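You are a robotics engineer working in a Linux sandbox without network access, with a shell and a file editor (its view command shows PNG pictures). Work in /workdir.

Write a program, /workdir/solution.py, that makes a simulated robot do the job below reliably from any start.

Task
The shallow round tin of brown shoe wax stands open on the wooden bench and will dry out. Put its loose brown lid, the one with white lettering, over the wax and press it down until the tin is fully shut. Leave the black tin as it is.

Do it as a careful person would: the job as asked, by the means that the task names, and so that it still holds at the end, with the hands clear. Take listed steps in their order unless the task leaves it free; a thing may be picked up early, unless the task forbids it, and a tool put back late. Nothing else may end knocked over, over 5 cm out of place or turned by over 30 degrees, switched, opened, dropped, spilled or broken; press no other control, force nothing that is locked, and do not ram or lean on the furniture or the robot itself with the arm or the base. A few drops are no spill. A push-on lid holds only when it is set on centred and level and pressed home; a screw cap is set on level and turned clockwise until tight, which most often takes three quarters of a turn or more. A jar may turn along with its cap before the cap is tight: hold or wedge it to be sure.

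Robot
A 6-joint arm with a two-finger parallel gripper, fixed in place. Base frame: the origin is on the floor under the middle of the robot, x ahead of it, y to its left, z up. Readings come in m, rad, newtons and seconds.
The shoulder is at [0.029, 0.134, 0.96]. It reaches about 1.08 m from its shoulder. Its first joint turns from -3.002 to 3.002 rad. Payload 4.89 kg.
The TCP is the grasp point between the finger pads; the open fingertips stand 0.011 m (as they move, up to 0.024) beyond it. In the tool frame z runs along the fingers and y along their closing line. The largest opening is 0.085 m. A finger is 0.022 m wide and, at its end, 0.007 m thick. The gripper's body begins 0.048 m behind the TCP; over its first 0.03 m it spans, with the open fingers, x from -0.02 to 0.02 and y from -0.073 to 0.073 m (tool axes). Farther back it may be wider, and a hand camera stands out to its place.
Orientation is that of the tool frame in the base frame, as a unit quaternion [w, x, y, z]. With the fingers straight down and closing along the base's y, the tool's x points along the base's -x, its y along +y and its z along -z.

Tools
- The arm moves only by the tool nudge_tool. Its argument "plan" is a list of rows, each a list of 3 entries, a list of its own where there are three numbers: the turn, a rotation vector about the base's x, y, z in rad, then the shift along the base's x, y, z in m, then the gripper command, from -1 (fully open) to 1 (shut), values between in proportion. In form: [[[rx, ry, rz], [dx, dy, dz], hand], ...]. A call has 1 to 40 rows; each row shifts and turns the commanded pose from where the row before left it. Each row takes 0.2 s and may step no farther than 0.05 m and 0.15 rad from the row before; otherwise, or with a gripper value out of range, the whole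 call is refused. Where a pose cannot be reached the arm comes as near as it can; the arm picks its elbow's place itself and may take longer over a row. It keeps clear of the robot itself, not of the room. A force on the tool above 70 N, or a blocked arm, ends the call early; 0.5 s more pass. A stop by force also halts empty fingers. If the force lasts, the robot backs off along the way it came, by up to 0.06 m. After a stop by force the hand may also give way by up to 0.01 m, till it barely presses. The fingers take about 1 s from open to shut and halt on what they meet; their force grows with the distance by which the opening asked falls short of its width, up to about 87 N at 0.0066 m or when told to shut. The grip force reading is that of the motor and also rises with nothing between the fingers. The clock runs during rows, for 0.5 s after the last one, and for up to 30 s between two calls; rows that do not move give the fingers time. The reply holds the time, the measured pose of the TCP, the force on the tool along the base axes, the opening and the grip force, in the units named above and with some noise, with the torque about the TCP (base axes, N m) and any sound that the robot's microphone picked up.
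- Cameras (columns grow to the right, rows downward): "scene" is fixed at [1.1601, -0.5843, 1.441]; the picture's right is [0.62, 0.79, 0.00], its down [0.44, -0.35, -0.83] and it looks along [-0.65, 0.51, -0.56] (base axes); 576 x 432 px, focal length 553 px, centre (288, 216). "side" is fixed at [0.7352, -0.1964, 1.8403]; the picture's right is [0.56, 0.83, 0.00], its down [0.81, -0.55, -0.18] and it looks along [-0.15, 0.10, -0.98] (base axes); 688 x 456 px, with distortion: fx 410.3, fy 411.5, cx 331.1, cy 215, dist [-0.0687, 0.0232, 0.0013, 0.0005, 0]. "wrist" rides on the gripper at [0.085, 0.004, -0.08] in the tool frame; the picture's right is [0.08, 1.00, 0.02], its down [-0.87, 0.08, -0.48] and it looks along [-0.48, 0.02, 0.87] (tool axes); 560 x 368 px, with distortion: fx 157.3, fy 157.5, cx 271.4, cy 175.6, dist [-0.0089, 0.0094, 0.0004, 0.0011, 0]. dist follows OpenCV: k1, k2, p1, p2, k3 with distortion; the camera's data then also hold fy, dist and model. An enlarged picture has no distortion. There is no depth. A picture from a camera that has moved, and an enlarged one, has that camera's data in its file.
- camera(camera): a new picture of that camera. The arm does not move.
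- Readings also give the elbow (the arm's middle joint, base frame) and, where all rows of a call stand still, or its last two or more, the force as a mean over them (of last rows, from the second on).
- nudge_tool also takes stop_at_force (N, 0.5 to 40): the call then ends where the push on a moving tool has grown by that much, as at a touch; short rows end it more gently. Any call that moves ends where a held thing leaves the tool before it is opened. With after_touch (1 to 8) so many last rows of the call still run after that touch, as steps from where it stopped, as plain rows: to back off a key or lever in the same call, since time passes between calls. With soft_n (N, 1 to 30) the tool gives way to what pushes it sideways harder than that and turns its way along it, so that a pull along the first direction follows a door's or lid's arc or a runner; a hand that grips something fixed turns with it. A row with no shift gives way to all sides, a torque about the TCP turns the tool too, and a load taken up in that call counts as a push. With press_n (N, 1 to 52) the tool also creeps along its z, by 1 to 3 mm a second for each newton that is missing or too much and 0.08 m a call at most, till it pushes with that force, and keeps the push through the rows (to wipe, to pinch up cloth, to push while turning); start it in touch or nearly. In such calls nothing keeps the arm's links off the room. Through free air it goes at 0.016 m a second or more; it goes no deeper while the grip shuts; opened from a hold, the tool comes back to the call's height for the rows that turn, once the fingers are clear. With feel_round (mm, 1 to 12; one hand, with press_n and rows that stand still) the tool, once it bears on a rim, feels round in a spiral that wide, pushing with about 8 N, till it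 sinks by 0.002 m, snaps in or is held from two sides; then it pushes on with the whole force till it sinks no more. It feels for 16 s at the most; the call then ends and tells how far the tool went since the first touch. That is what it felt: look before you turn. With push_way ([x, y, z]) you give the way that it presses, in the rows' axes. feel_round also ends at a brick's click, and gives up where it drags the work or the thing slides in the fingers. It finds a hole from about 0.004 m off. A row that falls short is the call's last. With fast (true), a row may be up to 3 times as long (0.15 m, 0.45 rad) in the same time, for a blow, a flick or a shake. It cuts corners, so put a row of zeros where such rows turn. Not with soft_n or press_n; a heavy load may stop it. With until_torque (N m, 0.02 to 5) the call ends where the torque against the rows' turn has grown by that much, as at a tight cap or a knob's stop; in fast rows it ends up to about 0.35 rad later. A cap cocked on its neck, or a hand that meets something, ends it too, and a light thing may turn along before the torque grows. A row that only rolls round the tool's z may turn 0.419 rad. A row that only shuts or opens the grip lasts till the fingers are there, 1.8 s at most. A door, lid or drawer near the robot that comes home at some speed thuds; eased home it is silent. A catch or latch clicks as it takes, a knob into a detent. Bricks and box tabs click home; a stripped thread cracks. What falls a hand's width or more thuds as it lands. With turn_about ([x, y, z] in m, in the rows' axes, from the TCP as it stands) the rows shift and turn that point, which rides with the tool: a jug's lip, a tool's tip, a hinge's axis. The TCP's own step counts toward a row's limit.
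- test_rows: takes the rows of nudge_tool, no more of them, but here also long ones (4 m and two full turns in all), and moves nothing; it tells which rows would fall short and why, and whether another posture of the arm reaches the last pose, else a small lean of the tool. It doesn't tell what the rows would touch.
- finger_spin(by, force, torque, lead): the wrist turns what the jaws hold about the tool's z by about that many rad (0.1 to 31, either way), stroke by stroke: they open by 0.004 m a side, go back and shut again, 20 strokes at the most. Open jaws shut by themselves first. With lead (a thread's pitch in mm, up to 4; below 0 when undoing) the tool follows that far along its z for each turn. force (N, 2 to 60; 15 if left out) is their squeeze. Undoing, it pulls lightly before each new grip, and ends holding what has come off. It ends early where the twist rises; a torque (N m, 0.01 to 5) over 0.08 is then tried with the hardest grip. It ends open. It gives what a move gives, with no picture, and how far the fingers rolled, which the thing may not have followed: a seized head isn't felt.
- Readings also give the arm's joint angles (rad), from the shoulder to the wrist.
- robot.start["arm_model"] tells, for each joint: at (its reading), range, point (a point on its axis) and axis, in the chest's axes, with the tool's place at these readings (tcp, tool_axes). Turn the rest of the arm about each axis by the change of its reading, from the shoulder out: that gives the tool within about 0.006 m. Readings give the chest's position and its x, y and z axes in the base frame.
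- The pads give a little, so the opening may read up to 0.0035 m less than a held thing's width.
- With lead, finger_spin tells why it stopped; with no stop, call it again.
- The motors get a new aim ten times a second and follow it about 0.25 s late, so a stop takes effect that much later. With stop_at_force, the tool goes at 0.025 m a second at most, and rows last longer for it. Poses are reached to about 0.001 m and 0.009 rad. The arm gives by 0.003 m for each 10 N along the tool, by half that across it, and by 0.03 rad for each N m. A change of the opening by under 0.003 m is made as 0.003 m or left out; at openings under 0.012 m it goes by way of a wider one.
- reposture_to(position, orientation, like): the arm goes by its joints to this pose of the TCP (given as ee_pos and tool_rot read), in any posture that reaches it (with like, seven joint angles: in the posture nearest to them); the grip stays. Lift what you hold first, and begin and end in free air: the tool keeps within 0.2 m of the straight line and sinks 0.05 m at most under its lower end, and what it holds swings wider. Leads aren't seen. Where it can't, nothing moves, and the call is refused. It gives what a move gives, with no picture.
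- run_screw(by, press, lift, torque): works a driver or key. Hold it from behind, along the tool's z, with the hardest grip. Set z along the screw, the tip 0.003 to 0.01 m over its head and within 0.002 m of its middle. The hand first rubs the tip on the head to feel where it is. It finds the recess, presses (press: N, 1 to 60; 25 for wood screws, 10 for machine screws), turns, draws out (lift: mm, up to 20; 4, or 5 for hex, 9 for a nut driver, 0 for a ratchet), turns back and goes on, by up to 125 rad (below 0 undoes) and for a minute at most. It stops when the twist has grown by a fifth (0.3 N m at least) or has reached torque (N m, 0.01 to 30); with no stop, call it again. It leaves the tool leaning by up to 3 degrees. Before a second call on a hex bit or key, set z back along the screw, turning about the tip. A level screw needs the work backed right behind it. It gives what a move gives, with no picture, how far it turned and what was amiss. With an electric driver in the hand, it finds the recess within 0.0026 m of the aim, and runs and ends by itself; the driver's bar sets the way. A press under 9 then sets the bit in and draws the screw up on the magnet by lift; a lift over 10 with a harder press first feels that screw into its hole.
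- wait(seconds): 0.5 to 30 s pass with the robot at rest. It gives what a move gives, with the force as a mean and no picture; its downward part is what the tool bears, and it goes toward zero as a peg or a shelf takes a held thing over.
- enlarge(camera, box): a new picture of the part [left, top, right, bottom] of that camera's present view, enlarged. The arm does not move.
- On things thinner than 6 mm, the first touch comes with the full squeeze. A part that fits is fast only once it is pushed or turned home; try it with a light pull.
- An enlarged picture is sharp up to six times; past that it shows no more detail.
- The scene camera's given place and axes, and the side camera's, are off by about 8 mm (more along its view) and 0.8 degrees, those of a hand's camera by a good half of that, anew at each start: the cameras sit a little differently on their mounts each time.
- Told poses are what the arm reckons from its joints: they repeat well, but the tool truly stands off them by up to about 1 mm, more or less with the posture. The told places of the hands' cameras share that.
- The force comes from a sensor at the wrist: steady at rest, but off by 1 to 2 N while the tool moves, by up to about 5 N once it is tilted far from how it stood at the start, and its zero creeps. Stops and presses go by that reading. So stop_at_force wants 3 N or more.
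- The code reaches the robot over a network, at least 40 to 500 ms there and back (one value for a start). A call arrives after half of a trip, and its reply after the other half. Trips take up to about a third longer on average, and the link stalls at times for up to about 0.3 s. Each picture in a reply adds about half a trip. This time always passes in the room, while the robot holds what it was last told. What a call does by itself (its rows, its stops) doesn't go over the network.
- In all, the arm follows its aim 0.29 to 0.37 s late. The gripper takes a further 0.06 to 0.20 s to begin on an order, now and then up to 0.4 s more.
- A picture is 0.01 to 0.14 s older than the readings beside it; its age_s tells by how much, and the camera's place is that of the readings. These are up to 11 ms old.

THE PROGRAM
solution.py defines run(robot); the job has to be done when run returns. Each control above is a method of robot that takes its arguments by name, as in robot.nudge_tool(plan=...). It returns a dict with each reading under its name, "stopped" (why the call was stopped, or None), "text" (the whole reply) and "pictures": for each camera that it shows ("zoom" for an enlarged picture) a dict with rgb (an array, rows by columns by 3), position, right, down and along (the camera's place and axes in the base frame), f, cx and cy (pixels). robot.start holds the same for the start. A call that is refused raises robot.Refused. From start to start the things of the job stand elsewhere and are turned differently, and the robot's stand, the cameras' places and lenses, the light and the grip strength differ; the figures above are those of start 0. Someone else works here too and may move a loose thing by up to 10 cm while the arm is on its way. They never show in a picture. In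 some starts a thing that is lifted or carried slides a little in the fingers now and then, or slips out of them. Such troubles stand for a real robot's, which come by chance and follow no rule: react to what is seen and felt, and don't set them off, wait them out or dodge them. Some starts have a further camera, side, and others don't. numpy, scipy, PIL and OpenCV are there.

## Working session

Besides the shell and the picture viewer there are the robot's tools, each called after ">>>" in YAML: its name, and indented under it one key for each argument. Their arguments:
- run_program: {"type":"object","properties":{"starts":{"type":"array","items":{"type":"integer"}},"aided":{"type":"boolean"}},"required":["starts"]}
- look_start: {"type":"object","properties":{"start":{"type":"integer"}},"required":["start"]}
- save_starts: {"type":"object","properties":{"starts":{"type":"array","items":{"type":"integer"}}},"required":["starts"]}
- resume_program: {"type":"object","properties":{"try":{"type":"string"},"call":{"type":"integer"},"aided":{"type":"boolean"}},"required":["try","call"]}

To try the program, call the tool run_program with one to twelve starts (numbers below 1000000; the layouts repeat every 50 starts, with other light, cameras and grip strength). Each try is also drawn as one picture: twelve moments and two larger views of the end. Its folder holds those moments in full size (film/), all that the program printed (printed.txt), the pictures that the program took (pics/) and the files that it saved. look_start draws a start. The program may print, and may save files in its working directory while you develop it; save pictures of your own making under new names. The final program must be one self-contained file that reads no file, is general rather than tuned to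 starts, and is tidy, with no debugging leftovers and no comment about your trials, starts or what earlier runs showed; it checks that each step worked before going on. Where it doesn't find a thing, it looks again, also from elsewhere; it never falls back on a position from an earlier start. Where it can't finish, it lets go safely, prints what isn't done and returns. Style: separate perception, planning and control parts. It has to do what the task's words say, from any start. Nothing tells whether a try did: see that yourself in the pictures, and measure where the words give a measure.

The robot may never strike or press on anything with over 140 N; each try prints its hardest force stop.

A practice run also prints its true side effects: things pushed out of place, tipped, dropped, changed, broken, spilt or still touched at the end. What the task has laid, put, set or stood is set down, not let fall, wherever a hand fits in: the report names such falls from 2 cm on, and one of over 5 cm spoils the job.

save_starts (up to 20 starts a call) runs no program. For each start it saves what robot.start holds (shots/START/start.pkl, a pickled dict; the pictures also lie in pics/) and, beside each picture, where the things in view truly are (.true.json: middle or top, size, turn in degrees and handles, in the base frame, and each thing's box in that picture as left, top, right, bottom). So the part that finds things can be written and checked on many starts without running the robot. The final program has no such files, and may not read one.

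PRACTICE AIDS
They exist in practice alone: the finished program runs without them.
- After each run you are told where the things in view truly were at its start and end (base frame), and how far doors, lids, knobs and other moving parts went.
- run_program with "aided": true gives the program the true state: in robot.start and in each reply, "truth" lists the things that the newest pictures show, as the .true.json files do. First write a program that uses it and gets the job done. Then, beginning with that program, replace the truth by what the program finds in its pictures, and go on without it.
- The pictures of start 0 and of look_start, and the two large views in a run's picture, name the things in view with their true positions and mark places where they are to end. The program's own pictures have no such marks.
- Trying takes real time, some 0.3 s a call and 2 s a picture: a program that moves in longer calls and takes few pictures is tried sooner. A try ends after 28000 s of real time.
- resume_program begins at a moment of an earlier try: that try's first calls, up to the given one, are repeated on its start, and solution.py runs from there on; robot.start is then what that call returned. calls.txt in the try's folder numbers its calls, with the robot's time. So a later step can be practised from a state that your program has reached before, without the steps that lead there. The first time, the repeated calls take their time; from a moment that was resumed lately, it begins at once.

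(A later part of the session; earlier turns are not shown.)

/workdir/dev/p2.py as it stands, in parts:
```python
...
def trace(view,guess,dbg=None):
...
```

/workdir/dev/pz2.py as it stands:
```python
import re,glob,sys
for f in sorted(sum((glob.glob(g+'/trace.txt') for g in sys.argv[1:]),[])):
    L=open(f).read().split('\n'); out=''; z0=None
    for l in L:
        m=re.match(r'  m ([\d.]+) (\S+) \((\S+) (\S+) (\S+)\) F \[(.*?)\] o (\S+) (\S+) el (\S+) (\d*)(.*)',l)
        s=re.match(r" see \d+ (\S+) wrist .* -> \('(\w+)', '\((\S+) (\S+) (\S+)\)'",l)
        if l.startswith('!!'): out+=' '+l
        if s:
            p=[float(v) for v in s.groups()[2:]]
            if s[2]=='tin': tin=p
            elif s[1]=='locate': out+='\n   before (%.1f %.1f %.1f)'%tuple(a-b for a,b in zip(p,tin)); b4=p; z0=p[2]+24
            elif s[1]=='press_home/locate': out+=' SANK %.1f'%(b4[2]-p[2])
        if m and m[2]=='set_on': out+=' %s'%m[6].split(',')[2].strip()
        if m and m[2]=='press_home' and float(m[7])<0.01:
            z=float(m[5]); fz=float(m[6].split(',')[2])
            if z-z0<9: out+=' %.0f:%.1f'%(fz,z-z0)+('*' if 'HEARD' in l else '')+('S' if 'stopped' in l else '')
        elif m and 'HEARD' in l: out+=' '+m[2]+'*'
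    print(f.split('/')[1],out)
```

```bash
cd /workdir && cp dev/core.py solution.py; python3 dev/pz2.py 'runs/046*'; for s in 36 227 48; do grep "press_home (" runs/046_start$s/trace.txt | cut -c1-120 | head -16; echo; done
```

```text
046_start1  0.0 -0.3 -0.5 0.7 2.1 3.8 0.3 -1.0 -0.4 -0.3 1.9 4.4 0.6
   before (1.5 -0.5 9.9) 0:8.2 -0:5.3 -1:2.3 2:0.1 7:0.0 13:0.0 16:-0.1 21:-0.1 26:-0.2 32:-0.2 37:-0.3 41:-0.6 46:-1.3* 18:-1.2 -1:3.6 SANK 1.4
046_start14  0.4 1.0 0.9 2.0 3.2 4.8 1.7
   before (1.5 -0.2 9.9) 1:7.1 0:3.5 3:2.3 7:2.2 12:2.1 16:2.1 20:2.0 24:1.9 28:1.9 32:1.4 35:0.8* 13:1.1 0:8.4 SANK 0.9
046_start212  0.4 0.9 0.6 0.4 2.7 3.0 4.9 1.6
   before (-9.6 -2.9 9.6) !! SETBACK  the lid does not lie centred and level on the tin -0.2 0.3 0.0 0.8 2.3 4.5 1.0
   before (0.2 0.5 9.5) 0:8.0 1:4.9 1:1.4 3:0.3 9:0.3 14:0.2 20:0.0 26:-0.1 31:-0.2 35:-1.0* 5:-0.9 SANK 1.4
046_start224  0.3 0.1 0.7 2.3 4.2 1.1
   before (0.5 -0.3 10.2) 1:7.8 0:4.7 0:2.3 1:0.0 9:-0.3 12:-1.3* 17:-1.3 22:-1.3 -0:2.6 SANK 1.1
046_start227  -0.3 0.0 0.0 -0.3 0.2 0.7 2.4 5.0 0.9
   before (1.7 0.1 8.6) 0:7.6 0:4.3 0:1.1 3:-0.2 9:-0.2 14:-0.2 20:-0.3 26:-0.3 31:-0.3 37:-0.4 43:-0.3 48:-0.3 54:-0.3 60:-0.4 29:-0.2 0:0.3* SANK -0.2
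046_start36  -1.5 -2.3 -1.5 -0.4 1.2 -0.5
   before (2.5 -0.5 10.1) -0:8.1 -1:5.1 -0:1.9 -0:-0.9 4:-1.0 10:-1.0 14:-1.1 19:-1.1 24:-1.2 29:-1.3 34:-1.4 37:-1.7 43:-2.6* 16:-2.5 -1:3.8 SANK 1.2
046_start48  0.3 0.3 0.4 0.8 2.9 4.8 1.4
   before (0.3 -1.7 9.8) 0:7.7 1:4.5 1:1.6 2:-0.3 8:-0.5 10:-1.5* 16:-1.5 21:-1.6 0:2.2 SANK 0.8
046_start49  -1.9 -0.6 -0.9 -0.8 0.0 1.5 2.5 1.4
   before (1.4 -1.4 9.8) -1:6.9 -1:3.9 1:1.5 4:1.7 8:1.6 13:1.5 17:1.5 21:1.4 26:1.3 29:1.3 33:1.2 37:0.9 41:0.9 44:0.0* 22:0.2 -0:0.4 SANK 1.3
  m 60.9 press_home (767.8 -490.2 989.8) F [-0.1, 0.3, -0.2] o 0.0 61.2 el 0.442   
  m 62.5 press_home (782.1 -494.9 942.3) F [-0.9, 0.1, -0.2] o 0.0 61.3 el 0.438   
  m 63.8 press_home (782.6 -495.3 939.3) F [-0.5, 0.2, -1.1] o 0.0 61.3 el 0.447   
  m 65.2 press_home (782.7 -494.9 936.1) F [-0.5, 0.1, -0.5] o 0.0 61.1 el 0.454   
  m 66.5 press_home (782.5 -494.8 933.3) F [-0.7, 0.3, -0.1] o 0.0 60.6 el 0.464   
  m 67.9 press_home (782.5 -494.9 933.2) F [-0.4, 0.6, 4.4] o 0.0 67.9 el 0.468   
  m 69.2 press_home (782.9 -494.9 933.2) F [-0.8, 0.0, 9.5] o 0.0 68.2 el 0.468   
  m 70.6 press_home (783.0 -495.1 933.1) F [-1.3, 0.9, 14.1] o 0.0 67.5 el 0.469   
  m 71.9 press_home (783.0 -495.3 933.1) F [-1.9, 1.1, 19.2] o 0.0 67.6 el 0.469   
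  m 73.3 press_home (782.9 -495.2 933.0) F [-0.5, -0.2, 24.1] o 0.0 68.0 el 0.48   
  m 74.6 press_home (782.9 -495.2 932.9) F [-0.8, 0.0, 29.2] o 0.0 67.9 el 0.482   
  m 76.0 press_home (782.9 -495.3 932.8) F [-2.8, 2.4, 34.4] o 0.0 68.1 el 0.482   
  m 77.3 press_home (783.0 -495.0 932.5) F [-2.0, 0.8, 37.0] o 0.0 67.3 el 0.497   
  m 78.7 press_home (782.6 -495.0 931.6) F [-0.9, -0.4, 43.0] o 0.0 67.8 el 0.494   HEARD snap
  m 79.8 press_home (782.7 -495.2 931.7) F [-0.2, -1.5, 16.3] o 0.0 68.1 el 0.48   
  m 81.0 press_home (782.8 -494.7 938.0) F [-0.8, 0.1, -0.8] o 0.0 60.7 el 0.45   

  m 55.4 press_home (772.6 -42.7 983.2) F [0.0, 0.2, 0.2] o 0.0 44.2 el 1.271   
  m 56.9 press_home (788.3 -40.2 934.0) F [0.0, -0.2, 0.2] o 0.0 43.9 el 1.29   
  m 58.3 press_home (788.5 -40.3 930.7) F [0.1, -0.2, 0.2] o 0.0 44.6 el 1.293   
  m 59.7 press_home (787.5 -40.6 927.5) F [0.2, -0.1, 0.2] o 0.0 43.6 el 1.302   
  m 61.0 press_home (787.6 -40.6 926.2) F [0.4, 0.0, 2.6] o 0.0 49.0 el 1.304   
  m 62.4 press_home (787.7 -40.6 926.2) F [-0.5, 0.5, 8.7] o 0.0 49.3 el 1.304   
  m 63.8 press_home (787.8 -40.6 926.2) F [-1.9, 0.7, 14.4] o 0.0 48.9 el 1.304   
  m 65.1 press_home (788.0 -40.6 926.1) F [-1.5, -0.7, 19.9] o 0.0 48.7 el 1.304   
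  m 66.4 press_home (788.0 -40.5 926.1) F [0.4, 0.3, 25.6] o 0.0 48.8 el 1.307   
  m 67.8 press_home (788.0 -40.5 926.1) F [-0.4, 0.5, 31.2] o 0.0 48.5 el 1.307   
  m 69.3 press_home (788.1 -40.6 926.0) F [-1.3, 0.4, 37.1] o 0.0 48.8 el 1.307   
  m 70.6 press_home (788.3 -40.6 926.1) F [-2.1, 1.0, 43.0] o 0.0 49.0 el 1.307   
  m 72.0 press_home (788.3 -40.7 926.1) F [0.9, 0.5, 48.4] o 0.0 48.9 el 1.311   
  m 73.3 press_home (788.3 -40.7 926.1) F [-0.1, 0.3, 53.7] o 0.0 48.6 el 1.311   
  m 74.7 press_home (788.4 -40.7 926.0) F [-0.9, 0.3, 59.5] o 0.0 48.7 el 1.311   
  m 75.8 press_home (788.3 -40.6 926.2) F [5.2, -2.7, 29.0] o 0.0 48.9 el 1.311   

  m 63.2 press_home (695.1 -507.7 978.4) F [0.6, 0.0, -0.5] o 0.0 40.6 el 0.826   
  m 64.8 press_home (707.8 -515.6 929.2) F [-0.1, 0.0, 0.4] o 0.0 40.8 el 0.84   
  m 66.2 press_home (708.9 -515.7 926.0) F [0.0, -0.1, 0.9] o 0.0 39.9 el 0.838   
  m 67.6 press_home (708.3 -514.8 923.1) F [-0.1, -0.1, 0.6] o 0.0 40.5 el 0.85   
  m 69.0 press_home (708.2 -515.0 921.2) F [0.2, 0.2, 2.5] o 0.0 40.0 el 0.853   
  m 70.4 press_home (708.2 -515.0 921.0) F [0.2, 0.4, 8.2] o 0.0 40.0 el 0.853   
  m 71.8 press_home (708.2 -514.6 920.0) F [-0.4, 1.4, 10.5] o 0.0 40.0 el 0.853   HEARD snap
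  m 73.2 press_home (708.2 -514.7 920.0) F [-1.0, 3.7, 15.5] o 0.0 40.0 el 0.852   
  m 74.6 press_home (708.3 -514.9 919.9) F [-1.3, 4.3, 20.9] o 0.0 39.7 el 0.852   
  m 75.8 press_home (708.5 -514.8 923.7) F [-0.1, -0.5, 0.1] o 0.0 39.9 el 0.848   
  m 77.0 press_home (708.3 -515.5 939.8) F [0.1, -0.1, -0.4] o 0.0 40.2 el 0.806   
  m 79.5 press_home (708.4 -515.5 939.8) F [0.1, -0.2, -0.6] o 0.0853 0.1 el 0.806   
```

```bash
cd /workdir && echo 212; sed -n '18,52p' runs/046_start212/trace.txt | cut -c1-170; echo 227;  sed -n '18,48p' runs/046_start227/trace.txt | cut -c1-170; tail -7 runs/046_start227/trace.txt | cut -c1-170; echo 1; grep "set_on" runs/046_start1/trace.txt | cut -c1-170
python3 - <<'EOF'
import re,glob,numpy as np
D=[]
for f in sorted(glob.glob('runs/0*/trace.txt')):
    L=open(f).read().split('\n'); test=''
    for i,l in enumerate(L):
        if 'GRASP' in l: test=''; g=l
        if 'TEST' in l: test=l
        m=re.match(r" see (\d+) locate wrist \((\S+) (\S+) (\S+)\) -> \('lid', '\((\S+) (\S+) (\S+)\)'",l)
        if m and 'stale' not in test:
            v=np.array([float(x) for x in m.groups()[1:]]); d=v[3:]-v[:3]; D.append(np.hypot(*d[:2]))
            if D[-1]>0.9: print(f.split('/')[1],m[1],d.round(1),test,g)
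print(len(D),np.percentile(D,[50,90,95]))
EOF
```

```text
212
* GRASP lean 0.0 spin 0.00
  m 28.5 pick_up (827.6 -360.7 924.5) F [-0.4, -0.8, 0.0] o 0.0852 0.0 el 0.724   
 see 26 pick_up wrist (827.5 -360.9 887.1) -> ('lid', '(827.1 -360.7 886.9)', 0.0, 'tool', '(-0.7 -0.0 37.6)')
  m 30.3 pick_up (827.2 -361.1 903.5) F [-0.3, 0.1, 0.1] o 0.0852 0.1 el 0.75   
  m 32.3 pick_up/grasp_by_touch (827.4 -360.5 890.7) F [0.2, -1.7, 1.3] o 0.0852 0.6 el 0.768  stopped in row 7: the force on the tool changed by as much a 
  m 33.5 pick_up/grasp_by_touch (826.8 -360.5 894.6) F [0.1, -0.7, 0.2] o 0.0852 0.0 el 0.766   
  m 35.4 pick_up (826.8 -360.6 895.1) F [0.0, -0.7, 0.3] o 0.076 77.0 el 0.766   
  m 37.0 pick_up (827.0 -360.3 924.4) F [-0.1, -0.8, -0.5] o 0.076 77.0 el 0.712   
 see 32 pick_up/held_lid wrist (827.2 -360.5 916.2) -> ('lid', '(827.0 -360.9 916.7)', 0.0, 'tool', '(0.1 0.5 7.7)')
  m 39.2 carry_to_tin (823.4 -345.4 924.9) F [0.3, -1.0, 0.5] o 0.076 76.5 el 0.787   
 see 34 carry_to_tin wrist (803.4 -241.9 895.8) -> ('tin', '(803.4 -241.8 894.9)', 0.0, 'tool', '(-3.1 -105.7 29.3)')
 see 35 carry_to_tin/held_lid wrist (823.6 -346.0 917.2) -> ('lid', '(823.3 -345.5 916.3)', 0.0, 'tool', '(-0.1 0.0 8.6)')
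* TEST off 0.0016
  m 42.0 set_on (804.2 -242.3 925.0) F [0.0, -0.8, 0.4] o 0.076 76.8 el 1.073   
 see 37 set_on/held_lid wrist (804.1 -242.3 916.4) -> ('lid', '(804.2 -242.4 916.5)', 0.0, 'tool', '(-0.0 0.2 8.5)')
  m 43.6 set_on (805.0 -241.9 915.2) F [-0.2, -1.1, 0.9] o 0.076 77.1 el 1.089   
  m 44.5 set_on (805.1 -242.0 914.2) F [-0.2, 0.1, 0.6] o 0.076 76.7 el 1.091   
  m 45.5 set_on (805.0 -242.2 913.1) F [-0.2, 0.0, 0.4] o 0.076 76.6 el 1.093   
  m 46.5 set_on (804.9 -242.2 912.7) F [-0.4, -0.6, 2.7] o 0.076 77.0 el 1.093   
  m 47.4 set_on (804.9 -242.2 912.6) F [-0.2, -0.4, 3.0] o 0.076 76.9 el 1.091   
  m 48.4 set_on (805.1 -242.1 912.6) F [0.0, -0.4, 4.9] o 0.076 76.8 el 1.091   
  m 49.6 set_on (805.0 -242.0 912.8) F [-0.4, -0.3, 1.6] o 0.076 76.7 el 1.093   
 see 45 set_on/held_lid wrist (805.0 -242.2 904.3) -> ('lid', '(804.7 -242.3 904.5)', 0.0, 'tool', '(-0.3 0.2 8.3)')
  m 51.4 set_on/release (805.0 -242.0 912.9) F [-0.1, -0.7, 0.5] o 0.0852 0.0 el 1.093   
  m 52.6 locate (804.9 -242.2 945.2) F [0.4, -0.4, -0.2] o 0.0852 0.0 el 1.037   
  m 54.1 locate (789.6 -240.7 984.3) F [0.2, -1.5, 0.2] o 0.0852 0.0 el 1.045   
 see 49 locate wrist (804.7 -242.3 904.5) -> ('lid', '(793.8 -244.7 904.5)', 0.0, 'tool', '(4.4 3.5 79.9)')
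!! SETBACK  the lid does not lie centred and level on the tin
  m 55.8 let_go/release (789.6 -240.7 984.3) F [0.0, -1.0, -0.1] o 0.0852 0.0 el 1.045   
  m 57.0 let_go (789.6 -240.7 984.3) F [0.2, -1.2, 0.1] o 0.0852 0.0 el 1.045   
  m 58.2 look/locate (779.6 -242.8 985.2) F [0.1, -0.3, 0.6] o 0.0852 0.1 el 1.08   
 see 53 look/locate wrist (793.8 -244.7 904.5) -> ('lid', '(794.0 -244.6 904.5)', 0.0, 'tool', '(14.8 -0.5 80.7)')
  m 60.3 look/locate (790.9 -148.2 984.1) F [-0.6, -1.6, 0.5] o 0.0852 0.0 el 1.145   
 see 55 look/locate wrist (794.0 -244.6 904.5) -> ('lid', '(794.2 -244.9 903.9)', 0.0, 'tool', '(14.5 95.8 80.0)')
 see 57 look wrist (900.9 -40.2 895.8) -> None
227
* GRASP lean 0.0 spin 0.00
  m 26.1 pick_up (835.6 -202.2 923.9) F [-0.6, 0.0, -0.1] o 0.0853 0.1 el 0.981   
 see 26 pick_up wrist (835.3 -202.0 886.4) -> ('lid', '(835.2 -201.9 886.3)', 0.0, 'tool', '(-0.4 -0.2 37.6)')
  m 27.9 pick_up (835.1 -201.4 903.8) F [0.0, 0.1, 0.4] o 0.0853 0.0 el 1.014   
  m 29.9 pick_up/grasp_by_touch (835.2 -202.7 889.4) F [0.0, -0.3, 0.8] o 0.0853 0.5 el 1.033  stopped in row 7: the force on the tool changed by as much a 
  m 31.1 pick_up/grasp_by_touch (834.8 -201.4 893.7) F [0.0, 0.0, -0.1] o 0.0853 0.0 el 1.026   
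  m 33.5 pick_up (834.8 -201.5 894.2) F [-0.2, 0.3, 0.1] o 0.0769 57.4 el 1.026   
  m 35.0 pick_up (835.7 -201.5 922.2) F [0.2, -0.1, -0.9] o 0.0769 58.0 el 0.983   
 see 32 pick_up/held_lid wrist (836.1 -201.9 914.3) -> ('lid', '(835.9 -201.0 914.8)', 0.0, 'tool', '(0.2 -0.5 7.4)')
  m 37.2 carry_to_tin (817.8 -140.2 921.9) F [0.3, -0.3, 0.1] o 0.0769 57.6 el 1.136   
 see 34 carry_to_tin wrist (786.1 -40.6 895.1) -> ('tin', '(786.1 -40.5 893.8)', 0.0, 'tool', '(-2.9 -104.6 27.8)')
 see 35 carry_to_tin/held_lid wrist (817.9 -139.7 914.5) -> ('lid', '(818.0 -139.8 914.1)', 0.0, 'tool', '(0.2 -0.4 7.8)')
* TEST off 0.0016
  m 39.8 set_on (787.2 -40.9 924.1) F [0.1, -0.4, -0.3] o 0.0769 58.3 el 1.309   
 see 37 set_on/held_lid wrist (787.4 -40.5 916.3) -> ('lid', '(787.1 -40.8 915.9)', 0.0, 'tool', '(-0.1 -0.1 8.2)')
  m 41.6 set_on (787.4 -41.3 913.8) F [0.3, 0.0, 0.0] o 0.0769 57.8 el 1.321   
  m 42.6 set_on (788.3 -40.9 912.6) F [0.3, -0.2, 0.0] o 0.0769 58.1 el 1.318   
  m 43.6 set_on (787.3 -41.2 911.6) F [0.2, -0.2, -0.3] o 0.0769 57.8 el 1.316   
  m 44.6 set_on (788.3 -41.0 910.5) F [0.0, 0.2, 0.2] o 0.0769 57.9 el 1.314   
  m 45.5 set_on (787.1 -40.1 910.1) F [0.3, -0.3, 0.7] o 0.0769 58.1 el 1.319   
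  m 46.5 set_on (787.3 -40.7 910.0) F [-0.3, 0.6, 2.4] o 0.0769 57.7 el 1.318   
  m 47.4 set_on (787.7 -40.7 909.9) F [-0.7, -0.3, 5.0] o 0.0769 57.8 el 1.314   
  m 48.6 set_on (787.6 -40.8 910.1) F [-0.2, 0.0, 0.9] o 0.0769 57.6 el 1.316   
 see 46 set_on/held_lid wrist (787.5 -40.7 901.9) -> ('lid', '(787.6 -40.7 902.4)', 0.0, 'tool', '(0.1 -0.1 7.7)')
  m 50.4 set_on/release (787.6 -40.8 910.1) F [-0.2, -0.2, 0.0] o 0.0853 0.1 el 1.316   
  m 51.5 locate (787.8 -41.1 944.5) F [0.1, -0.3, -0.1] o 0.0853 0.0 el 1.279   
  m 52.8 locate (772.6 -42.7 983.1) F [-0.2, 0.3, -0.4] o 0.0853 0.0 el 1.272   
 see 50 locate wrist (787.6 -40.7 902.4) -> ('lid', '(787.8 -40.4 902.4)', 0.0, 'tool', '(15.5 0.4 80.7)')
  m 55.4 press_home (772.6 -42.7 983.2) F [0.0, 0.2, 0.2] o 0.0 44.2 el 1.271   
  m 56.9 press_home (788.3 -40.2 934.0) F [0.0, -0.2, 0.2] o 0.0 43.9 el 1.29   
  m 58.3 press_home (788.5 -40.3 930.7) F [0.1, -0.2, 0.2] o 0.0 44.6 el 1.293   
  m 75.8 press_home (788.3 -40.6 926.2) F [5.2, -2.7, 29.0] o 0.0 48.9 el 1.311   
  m 77.0 press_home (785.4 -39.4 926.7) F [0.4, 0.0, 0.1] o 0.0 43.9 el 1.311   HEARD snap
  m 78.2 press_home (785.4 -39.7 942.7) F [-0.2, -0.4, -0.1] o 0.0 43.8 el 1.29   
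  m 79.3 press_home (787.7 -40.0 944.7) F [0.1, 0.0, -0.2] o 0.0 44.1 el 1.278   
  m 81.6 press_home (787.7 -40.1 944.7) F [0.1, -0.2, -0.3] o 0.0853 0.1 el 1.278   
  m 83.0 press_home/locate (772.7 -41.8 982.2) F [0.3, -0.3, -0.2] o 0.0853 0.1 el 1.272   
 see 72 press_home/locate wrist (787.8 -40.4 902.4) -> ('lid', '(785.7 -39.5 902.6)', 0.0, 'tool', '(13.2 0.0 79.6)')
1
  m 48.8 set_on (793.1 -389.3 927.2) F [-0.6, -0.4, 0.0] o 0.0768 86.4 el 1.148   
 see 44 set_on/held_lid wrist (791.2 -388.6 916.3) -> ('lid', '(791.5 -388.9 916.8)', 0.0, 'tool', '(-4.3 -0.1 9.7)')
  m 50.5 set_on (792.8 -389.3 916.0) F [0.4, -0.5, -0.3] o 0.0768 86.5 el 1.161   
  m 51.5 set_on (792.9 -389.0 915.0) F [-0.2, 0.2, -0.5] o 0.0768 86.7 el 1.162   
  m 52.4 set_on (792.2 -388.8 914.3) F [-0.4, -0.1, 0.7] o 0.0768 86.5 el 1.168   
  m 53.3 set_on (792.9 -389.5 914.3) F [-0.2, -0.5, 2.1] o 0.0768 86.7 el 1.164   
  m 54.3 set_on (792.7 -388.2 914.3) F [0.2, -0.5, 3.8] o 0.0768 86.6 el 1.169   
  m 55.4 set_on (792.6 -387.9 914.3) F [0.2, -0.4, 0.3] o 0.0768 86.6 el 1.169   
 see 51 set_on/held_lid wrist (791.0 -387.5 903.9) -> ('lid', '(790.7 -387.7 903.8)', 0.0, 'tool', '(-4.6 0.0 9.7)')
  m 57.0 set_on (793.0 -389.3 916.4) F [-0.4, 0.0, -1.0] o 0.0768 86.9 el 1.164   
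  m 57.9 set_on (792.7 -389.3 915.2) F [-0.7, 0.2, -0.4] o 0.0768 87.4 el 1.164   
  m 58.9 set_on (793.4 -388.2 914.2) F [-0.2, -0.3, -0.3] o 0.0768 86.8 el 1.166   
  m 59.8 set_on (792.9 -389.3 914.2) F [-0.5, 0.2, 1.9] o 0.0768 86.7 el 1.166   
  m 60.8 set_on (793.0 -388.9 914.2) F [-0.5, -0.4, 4.4] o 0.0768 86.5 el 1.166   
  m 61.9 set_on (792.9 -388.8 914.2) F [-0.4, 0.0, 0.6] o 0.0768 86.6 el 1.166   
 see 58 set_on/held_lid wrist (791.0 -388.6 903.7) -> ('lid', '(791.4 -388.0 903.9)', 0.0, 'tool', '(-4.2 -0.6 9.6)')
  m 63.9 set_on/release (793.0 -388.8 914.3) F [-0.2, -0.3, -0.3] o 0.0852 0.1 el 1.168   
005_start15 48 [ 1.8 -0.1 -0.5]  * GRASP lean 20.0 spin 0.00
005_start15 102 [ 1.8 -0.2 -0.3]  * GRASP lean 20.0 spin 0.00
005_start23 67 [ 0.9 -0.5 -0.3]  * GRASP lean 30.0 spin 0.00
042_start49 58 [ 3.3 -2.3  0.3] * TEST off 0.0016 * GRASP lean 25.0 spin 0.00
046_start212 49 [-10.9  -2.4   0. ] * TEST off 0.0016 * GRASP lean 0.0 spin 0.00
046_start36 50 [1.1 0.7 0.3] * TEST off 0.0016 * GRASP lean 20.0 spin -0.00
152 [0.3        0.70710678 0.83802179]
```

```bash
cd /workdir && wc -l dev/core.py && sed -n 1,330p dev/core.py
```

```text
936 dev/core.py
"""Shut the open tin of brown shoe wax with its loose brown lid.

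The wax and the lid's label are both brown discs within a ring of bare metal, and only the label has
lettering. The fixed cameras tell roughly where they are; the hand camera, calibrated on the lid,
measures them. The lid is taken by its rim, measured again in the hand, set on centred and level, and
pressed home with the shut fingers.
"""
from dataclasses import dataclass, replace

import cv2
import numpy as np
from scipy import ndimage
from scipy.optimize import least_squares
from scipy.spatial.transform import Rotation

UP = np.array([0.0, 0.0, 1.0])
LID, TIN = "lid", "tin"

# Nominal sizes of the things (m).
DISC_RADIUS = 0.035
LID_WIDTH = 0.077
LID_HEIGHT = 0.008
TIN_HEIGHT = 0.016
USUAL_BENCH_HEIGHT = 0.9  # only the plane in which the search begins

CENTRED = 0.002  # m between the middles of lid and tin
LEVEL = 0.09  # rad

# The gripper (m); the tips' lengths count from the TCP.
FULL_OPENING = 0.085
FINGER_HALF_WIDTH = 0.011
TIP_OPEN, TIP_ON_LID, TIP_SHUT = 0.011, 0.0142, 0.024


class Setback(Exception):
    """A step did not work; the job goes on from a new look."""


def apart(a, b):
    """Horizontal distance between two points."""
    return float(np.hypot(a[0] - b[0], a[1] - b[1]))


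def course(a, b):
    """The angle from the base's x of the horizontal way from a to b."""
    return float(np.arctan2(b[1] - a[1], b[0] - a[0]))


def rms(values):
    return float(np.sqrt(np.mean(np.square(values))))


def direction(angle):
    """Horizontal unit vector(s) at the given angle(s) from the base's x."""
    return np.stack([np.cos(angle), np.sin(angle), np.zeros_like(angle)], -1)


# ---------------------------------------------------------------------------------------------------
# Perception
# ---------------------------------------------------------------------------------------------------

BLACK_LEVEL = 15  # added to colours before their logarithm is taken, against grain in the dark
WHITE = np.log(255 + BLACK_LEVEL)


class View:
    """A picture with its camera. `error` corrects the told pose: a shift and a turn in camera axes."""

    def __init__(self, picture, error=(0.0,) * 6):
        told = Rotation.from_matrix(np.column_stack([picture[k] for k in ("right", "down", "along")]))
        self.origin = np.asarray(picture["position"]) + told.apply(error[:3])
        self.axes = (told * Rotation.from_rotvec(error[3:])).as_matrix()
        self.focal = np.array([picture["f"], picture.get("fy", picture["f"])])
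        self.middle = np.array([picture["cx"], picture["cy"]])
        self.dist = picture.get("dist", (0.0,) * 5)
        self.rgb = picture["rgb"]
        self.size = np.array(self.rgb.shape[1::-1])

    def project(self, points):
        """Pixels of base-frame points; those beyond the lens's field come out far off the picture."""
        local = (points - self.origin) @ self.axes
        depth = np.maximum(local[..., 2], 1e-3)
        x, y = local[..., 0] / depth, local[..., 1] / depth
        r2 = x * x + y * y
        k1, k2, p1, p2, k3 = self.dist
        gain = 1 + r2 * (k1 + r2 * (k2 + r2 * k3))
        bent = np.stack([x * gain + 2 * p1 * x * y + p2 * (r2 + 2 * x * x),
                         y * gain + 2 * p2 * x * y + p1 * (r2 + 2 * y * y)], -1)
        beyond = (r2 > 6) | (1 + r2 * (3 * k1 + 5 * k2 * r2) < 0.2)
        return np.where(beyond[..., None], -1e4, bent * self.focal + self.middle)

    def shows(self, pixels):
        return np.all((pixels >= 1) & (pixels <= self.size - 2), -1)

    def sample(self, points):
        """Log colours at a 2-D array of points, and which of the points are in the picture."""
        pixels = self.project(points).astype(np.float32)
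        colours = cv2.remap(self.rgb.astype(np.float32), pixels, None, cv2.INTER_LINEAR,
                            borderMode=cv2.BORDER_REPLICATE)
        return np.log(colours + BLACK_LEVEL), self.shows(pixels)

    def box_round(self, place, radius):
        """The box for enlarging a level circle, or None if too little of it is in view."""
        pixels = self.project(place + radius * direction(np.linspace(0, 2 * np.pi, 72)))
        shown = self.shows(pixels)
        if shown.mean() < 0.5:
            return None
        return [int(v) for v in (*pixels[shown].min(0), *np.ceil(pixels[shown].max(0)))]

    def circle_misfit(self, pixels, centre, radius, normal=UP):
        """How far the rays through undistorted pixels pass outside a circle, in mm at nominal size."""
        rays = np.column_stack([(pixels - self.middle) / self.focal, np.ones(len(pixels))]) @ self.axes.T
        hits = self.origin + rays * ((centre - self.origin) @ normal / (rays @ normal))[:, None]
        return (np.linalg.norm(hits - centre, axis=1) / radius - 1) * DISC_RADIUS * 1000


@dataclass
class Outline:
    """The edge of a brown disc in an enlarged picture."""
    kind: str
    picture: dict
    pixels: np.ndarray
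    near: np.ndarray


@dataclass
class Disc:
    """The top face of the lid or of the wax, in the base frame."""
    kind: str
    centre: np.ndarray
    normal: np.ndarray

    @property
    def tilt(self):
        return float(np.arccos(min(1.0, self.normal[2])))


def covers(lid, tin, within):
    """Whether the lid lies level on the tin, centred to within that distance."""
    gap = lid.centre[2] - LID_HEIGHT - tin.centre[2]
    return lid.tilt < LEVEL and -0.002 < gap < 0.004 and apart(lid.centre, tin.centre) < within


def level_grid(middle, half, step):
    ticks = np.arange(-half, half, step)
    return middle + np.stack(np.meshgrid(ticks, ticks, [0.0]), -1)[:, :, 0]


def slope(image):
    """The gradient per pixel, as complex numbers."""
    smooth = cv2.GaussianBlur(image, (0, 0), 0.8)
    return cv2.Scharr(smooth, -1, 1, 0, scale=1 / 32) + 1j * cv2.Scharr(smooth, -1, 0, 1, scale=1 / 32)


def ring_mean(field, radius, order):
    """Mean of a complex field on a ring round each pixel, turned back by `order` times the angle."""
    ticks = np.arange(-int(radius) - 4, int(radius) + 5)
    offset = ticks[None] + 1j * ticks[:, None]
    ring = np.exp(-0.5 * ((abs(offset) - radius) / 0.85) ** 2)
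    ring /= ring.sum()
    angle = order * np.angle(offset)
    return sum(cv2.filter2D(part.astype(np.float32), -1, ring * wave, borderType=cv2.BORDER_CONSTANT)
               for part, wave in ((field.real, np.cos(angle)), (field.imag, np.sin(angle))))


def redness(tone):
    return tone[..., 0] - (tone[..., 1] + tone[..., 2]) / 2


def find_rounds(view, middle, half):
    """Places of round things of a tin's size in the level plane through `middle`, clearest first."""
    step = 0.002
    grid = level_grid(middle, half, step)
    tone, seen = view.sample(grid)
    grey = tone.mean(-1, keepdims=True)
    edges = (slope(grey + 2.5 * (tone - grey)) ** 2).sum(-1)
    edges *= ndimage.binary_erosion(seen, iterations=2) / (abs(edges) + 0.06 ** 2)
    score = np.max([ring_mean(edges, radius / step, 2) for radius in np.arange(0.031, 0.044, step)], 0)
    score /= np.maximum(ring_mean(seen.astype(complex), DISC_RADIUS / step, 0), 0.6)
    peaks = (score == ndimage.maximum_filter(score, 31)) & (score > 0.66)
    return list(grid[peaks][np.argsort(-score[peaks])])


def follow_edge(view, centre, radius):
    """Points where brown gives way to metal near a level circle, and their share of the full round."""
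    angle = np.linspace(0, 2 * np.pi, 720, endpoint=False)
    spokes = direction(angle)
    shapes = np.column_stack([np.ones_like(angle), spokes[:, :2], direction(2 * angle)[:, :2]])
    damping = np.diag([0.1, 0.1, 0.1, 3.0, 3.0])
    oval = np.full(len(angle), radius)
    for band in (0.004, 0.003, 0.002, 0.0015):
        across = np.arange(-band - 0.001, band + 0.001, 0.00005)
        tone, seen = view.sample(centre + (oval[:, None] + across)[..., None] * spokes[:, None])
        red = ndimage.gaussian_filter1d(redness(tone), 3, axis=0, mode="wrap")
        fall = -ndimage.gaussian_filter1d(red, 5, axis=1, order=1) * (abs(across) <= band)
        found = oval + across[fall.argmax(1)]
        clear = seen.all(1) & (fall.max(1) > 0.003)
        for tolerance in (band, 0.001, 0.0006, 0.0004, 0.0003):
            weighted = shapes.T * (clear / (1 + ((found - oval) / tolerance) ** 4))
            oval = oval + shapes @ np.linalg.solve(weighted @ shapes + damping, weighted @ (found - oval))
    good = clear & (abs(found - oval) < 0.0004)
    return (centre + found[:, None] * spokes)[good][::3], good.mean()


def is_lettered(tone, face):
    """Whether the face bears thin light strokes, measured by how far they rise from their ground to white."""
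    light = cv2.GaussianBlur(tone[..., 1], (0, 0), 0.7)
    ground = cv2.morphologyEx(light, cv2.MORPH_OPEN, np.ones((9, 9)))
    strokes = (light - ground) / (WHITE + 0.15 - ground)
    return np.percentile(strokes[face], 95) > 0.13


def trace_disc(picture, guess):
    """The outline of the brown disc near `guess`, or None if there is none."""
    view = View(picture)
    step = 0.0006
    grid = level_grid(guess, 0.075, step)
    tone, seen = view.sample(grid)
    fall = -slope(redness(tone))
    fall *= seen / (abs(fall) + 0.02)
    radii = np.arange(0.028, 0.043, step)
    scores = np.array([ring_mean(fall, radius / step, 1) for radius in radii])
    size, row, column = np.unravel_index(scores.argmax(), scores.shape)
    centre, radius = grid[row, column], radii[size]
    edge, share = follow_edge(view, centre, radius)
    face = seen & (np.linalg.norm(grid - centre, axis=-1) < 0.75 * radius)
    if share < 0.5 or not face.any():
        return None
    sides, _ = view.sample(centre + (edge - centre) * np.array([0.965, 1.025])[:, None, None])
    inside, outside = redness(sides)
    # Glare may pale the face; where the edge is plain all round, its inner side tells the colour.
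    plain = scores.max() > 0.45 or share > 0.7
    colour = np.percentile(inside, 75) if plain else np.median(redness(tone)[face])
    if colour < 0.12 or np.median(inside - outside) < 0.1:
        return None
    return Outline(LID if is_lettered(tone, face) else TIN, picture, view.project(edge), centre)


def fit_disc(outline, error, radius):
    """The disc of known radius that gives this outline, or None. It counts as level if a level one fits."""
    view = View(outline.picture, error)

    def misfit(x):
        return np.r_[view.circle_misfit(outline.pixels, x[:3], radius, np.r_[x[3:], 1.0]), x[3:] / 0.3]

    level = least_squares(lambda x: view.circle_misfit(outline.pixels, x, radius), outline.near, x_scale=0.001)
    if rms(level.fun) < (0.2 if outline.kind == LID else 0.6):
        return Disc(outline.kind, level.x, UP)
    tilted = min((least_squares(misfit, np.r_[level.x, tilt], x_scale=[0.001] * 3 + [0.02] * 2)
                  for tilt in ((0, 0), (0.3, 0), (-0.3, 0), (0, 0.3), (0, -0.3))), key=lambda fit: fit.cost)
    if outline.kind == TIN or rms(tilted.fun[:-2]) > 0.35:
        return None
    normal = np.r_[tilted.x[3:], 1.0]
    return Disc(LID, tilted.x[:3], normal / np.linalg.norm(normal))


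def fit_camera_error(outlines):
    """The hand camera's pose error and the radius that best fit views of one level disc, and the misfit."""
    def misfits(x):
        return [View(o.picture, x[:6]).circle_misfit(o.pixels, x[7:], x[6]) for o in outlines]

    def with_priors(x):
        return np.r_[np.concatenate(misfits(x)) / 1.5, x[:3] / 0.004, x[3:6] / 0.007, (x[6] - DISC_RADIUS) / 0.0005]

    fit = least_squares(with_priors, np.r_[np.zeros(6), DISC_RADIUS, outlines[0].near], x_scale=0.001)
    return fit.x[:6], fit.x[6], max(rms(m) for m in misfits(fit.x))


class Eyes:
    """Takes pictures and remembers where the things were last seen in this run."""

    def __init__(self, robot, arm):
        self.robot, self.arm = robot, arm
        self.pictures = robot.start["pictures"]
        self.fixed = [name for name in ("scene", "side") if name in self.pictures]
        wrist, to_tool = self.pictures["wrist"], arm.rotation.inv()
        self.mount_axes = {k: to_tool.apply(wrist[k]) for k in ("right", "down", "along")}
        self.mount_place = to_tool.apply(wrist["position"] - arm.position)
        self.error = np.zeros(6)
        self.radius = DISC_RADIUS
        self.calibrated = False
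        self.level = USUAL_BENCH_HEIGHT
        self.seen = {}
        self.rounds = []

    @property
    def others(self):
        """Places of the round things nearby that are neither the lid nor the brown tin."""
        return [p for p in self.rounds if all(apart(p, disc.centre) > 0.025 for disc in self.seen.values())]

    def view(self, camera):
        """A camera's present geometry, without a new picture."""
        if camera != "wrist":
            return View(self.pictures[camera])
        pose = {k: self.arm.rotation.apply(axis) for k, axis in self.mount_axes.items()}
        pose["position"] = self.arm.position + self.arm.rotation.apply(self.mount_place)
        return View({**self.pictures["wrist"], **pose}, self.error)

    def outline(self, place, camera="wrist"):
        box = self.view(camera).box_round(place, 0.056)
        if box is None:
            return None
        return trace_disc(self.robot.enlarge(camera=camera, box=box)["pictures"]["zoom"], place)

    def examine(self, place, camera="wrist"):
        """The lid or the wax as it is now seen near `place`, or None."""
        outline = self.outline(place, camera)
        if outline is None:
            return None
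        disc = fit_disc(outline, self.error if camera == "wrist" else np.zeros(6), self.radius)
        if disc is None or abs(disc.centre[2] - self.level) > 0.07:
            return None
        self.seen[disc.kind] = disc
        return disc

    def measure(self, kind, place):
        disc = self.examine(place)
        return disc if disc and disc.kind == kind else None

    def survey(self, camera):
        """Looks at the round things within reach: the discs by kind, and the places of the others."""
        picture = self.robot.camera(camera=camera)["pictures"][camera]
        if camera == "wrist":
            places = find_rounds(View(picture, self.error), np.r_[self.arm.position[:2], self.level], 0.4)
        else:
            places = find_rounds(View(picture), np.array([0.35, 0.0, self.level]), 1.0)
        discs, others = {}, []
        for place in [p for p in places if 0.4 < np.hypot(*p[:2]) < 1.2][:5]:
            disc = self.examine(place, camera)
            if disc:
```

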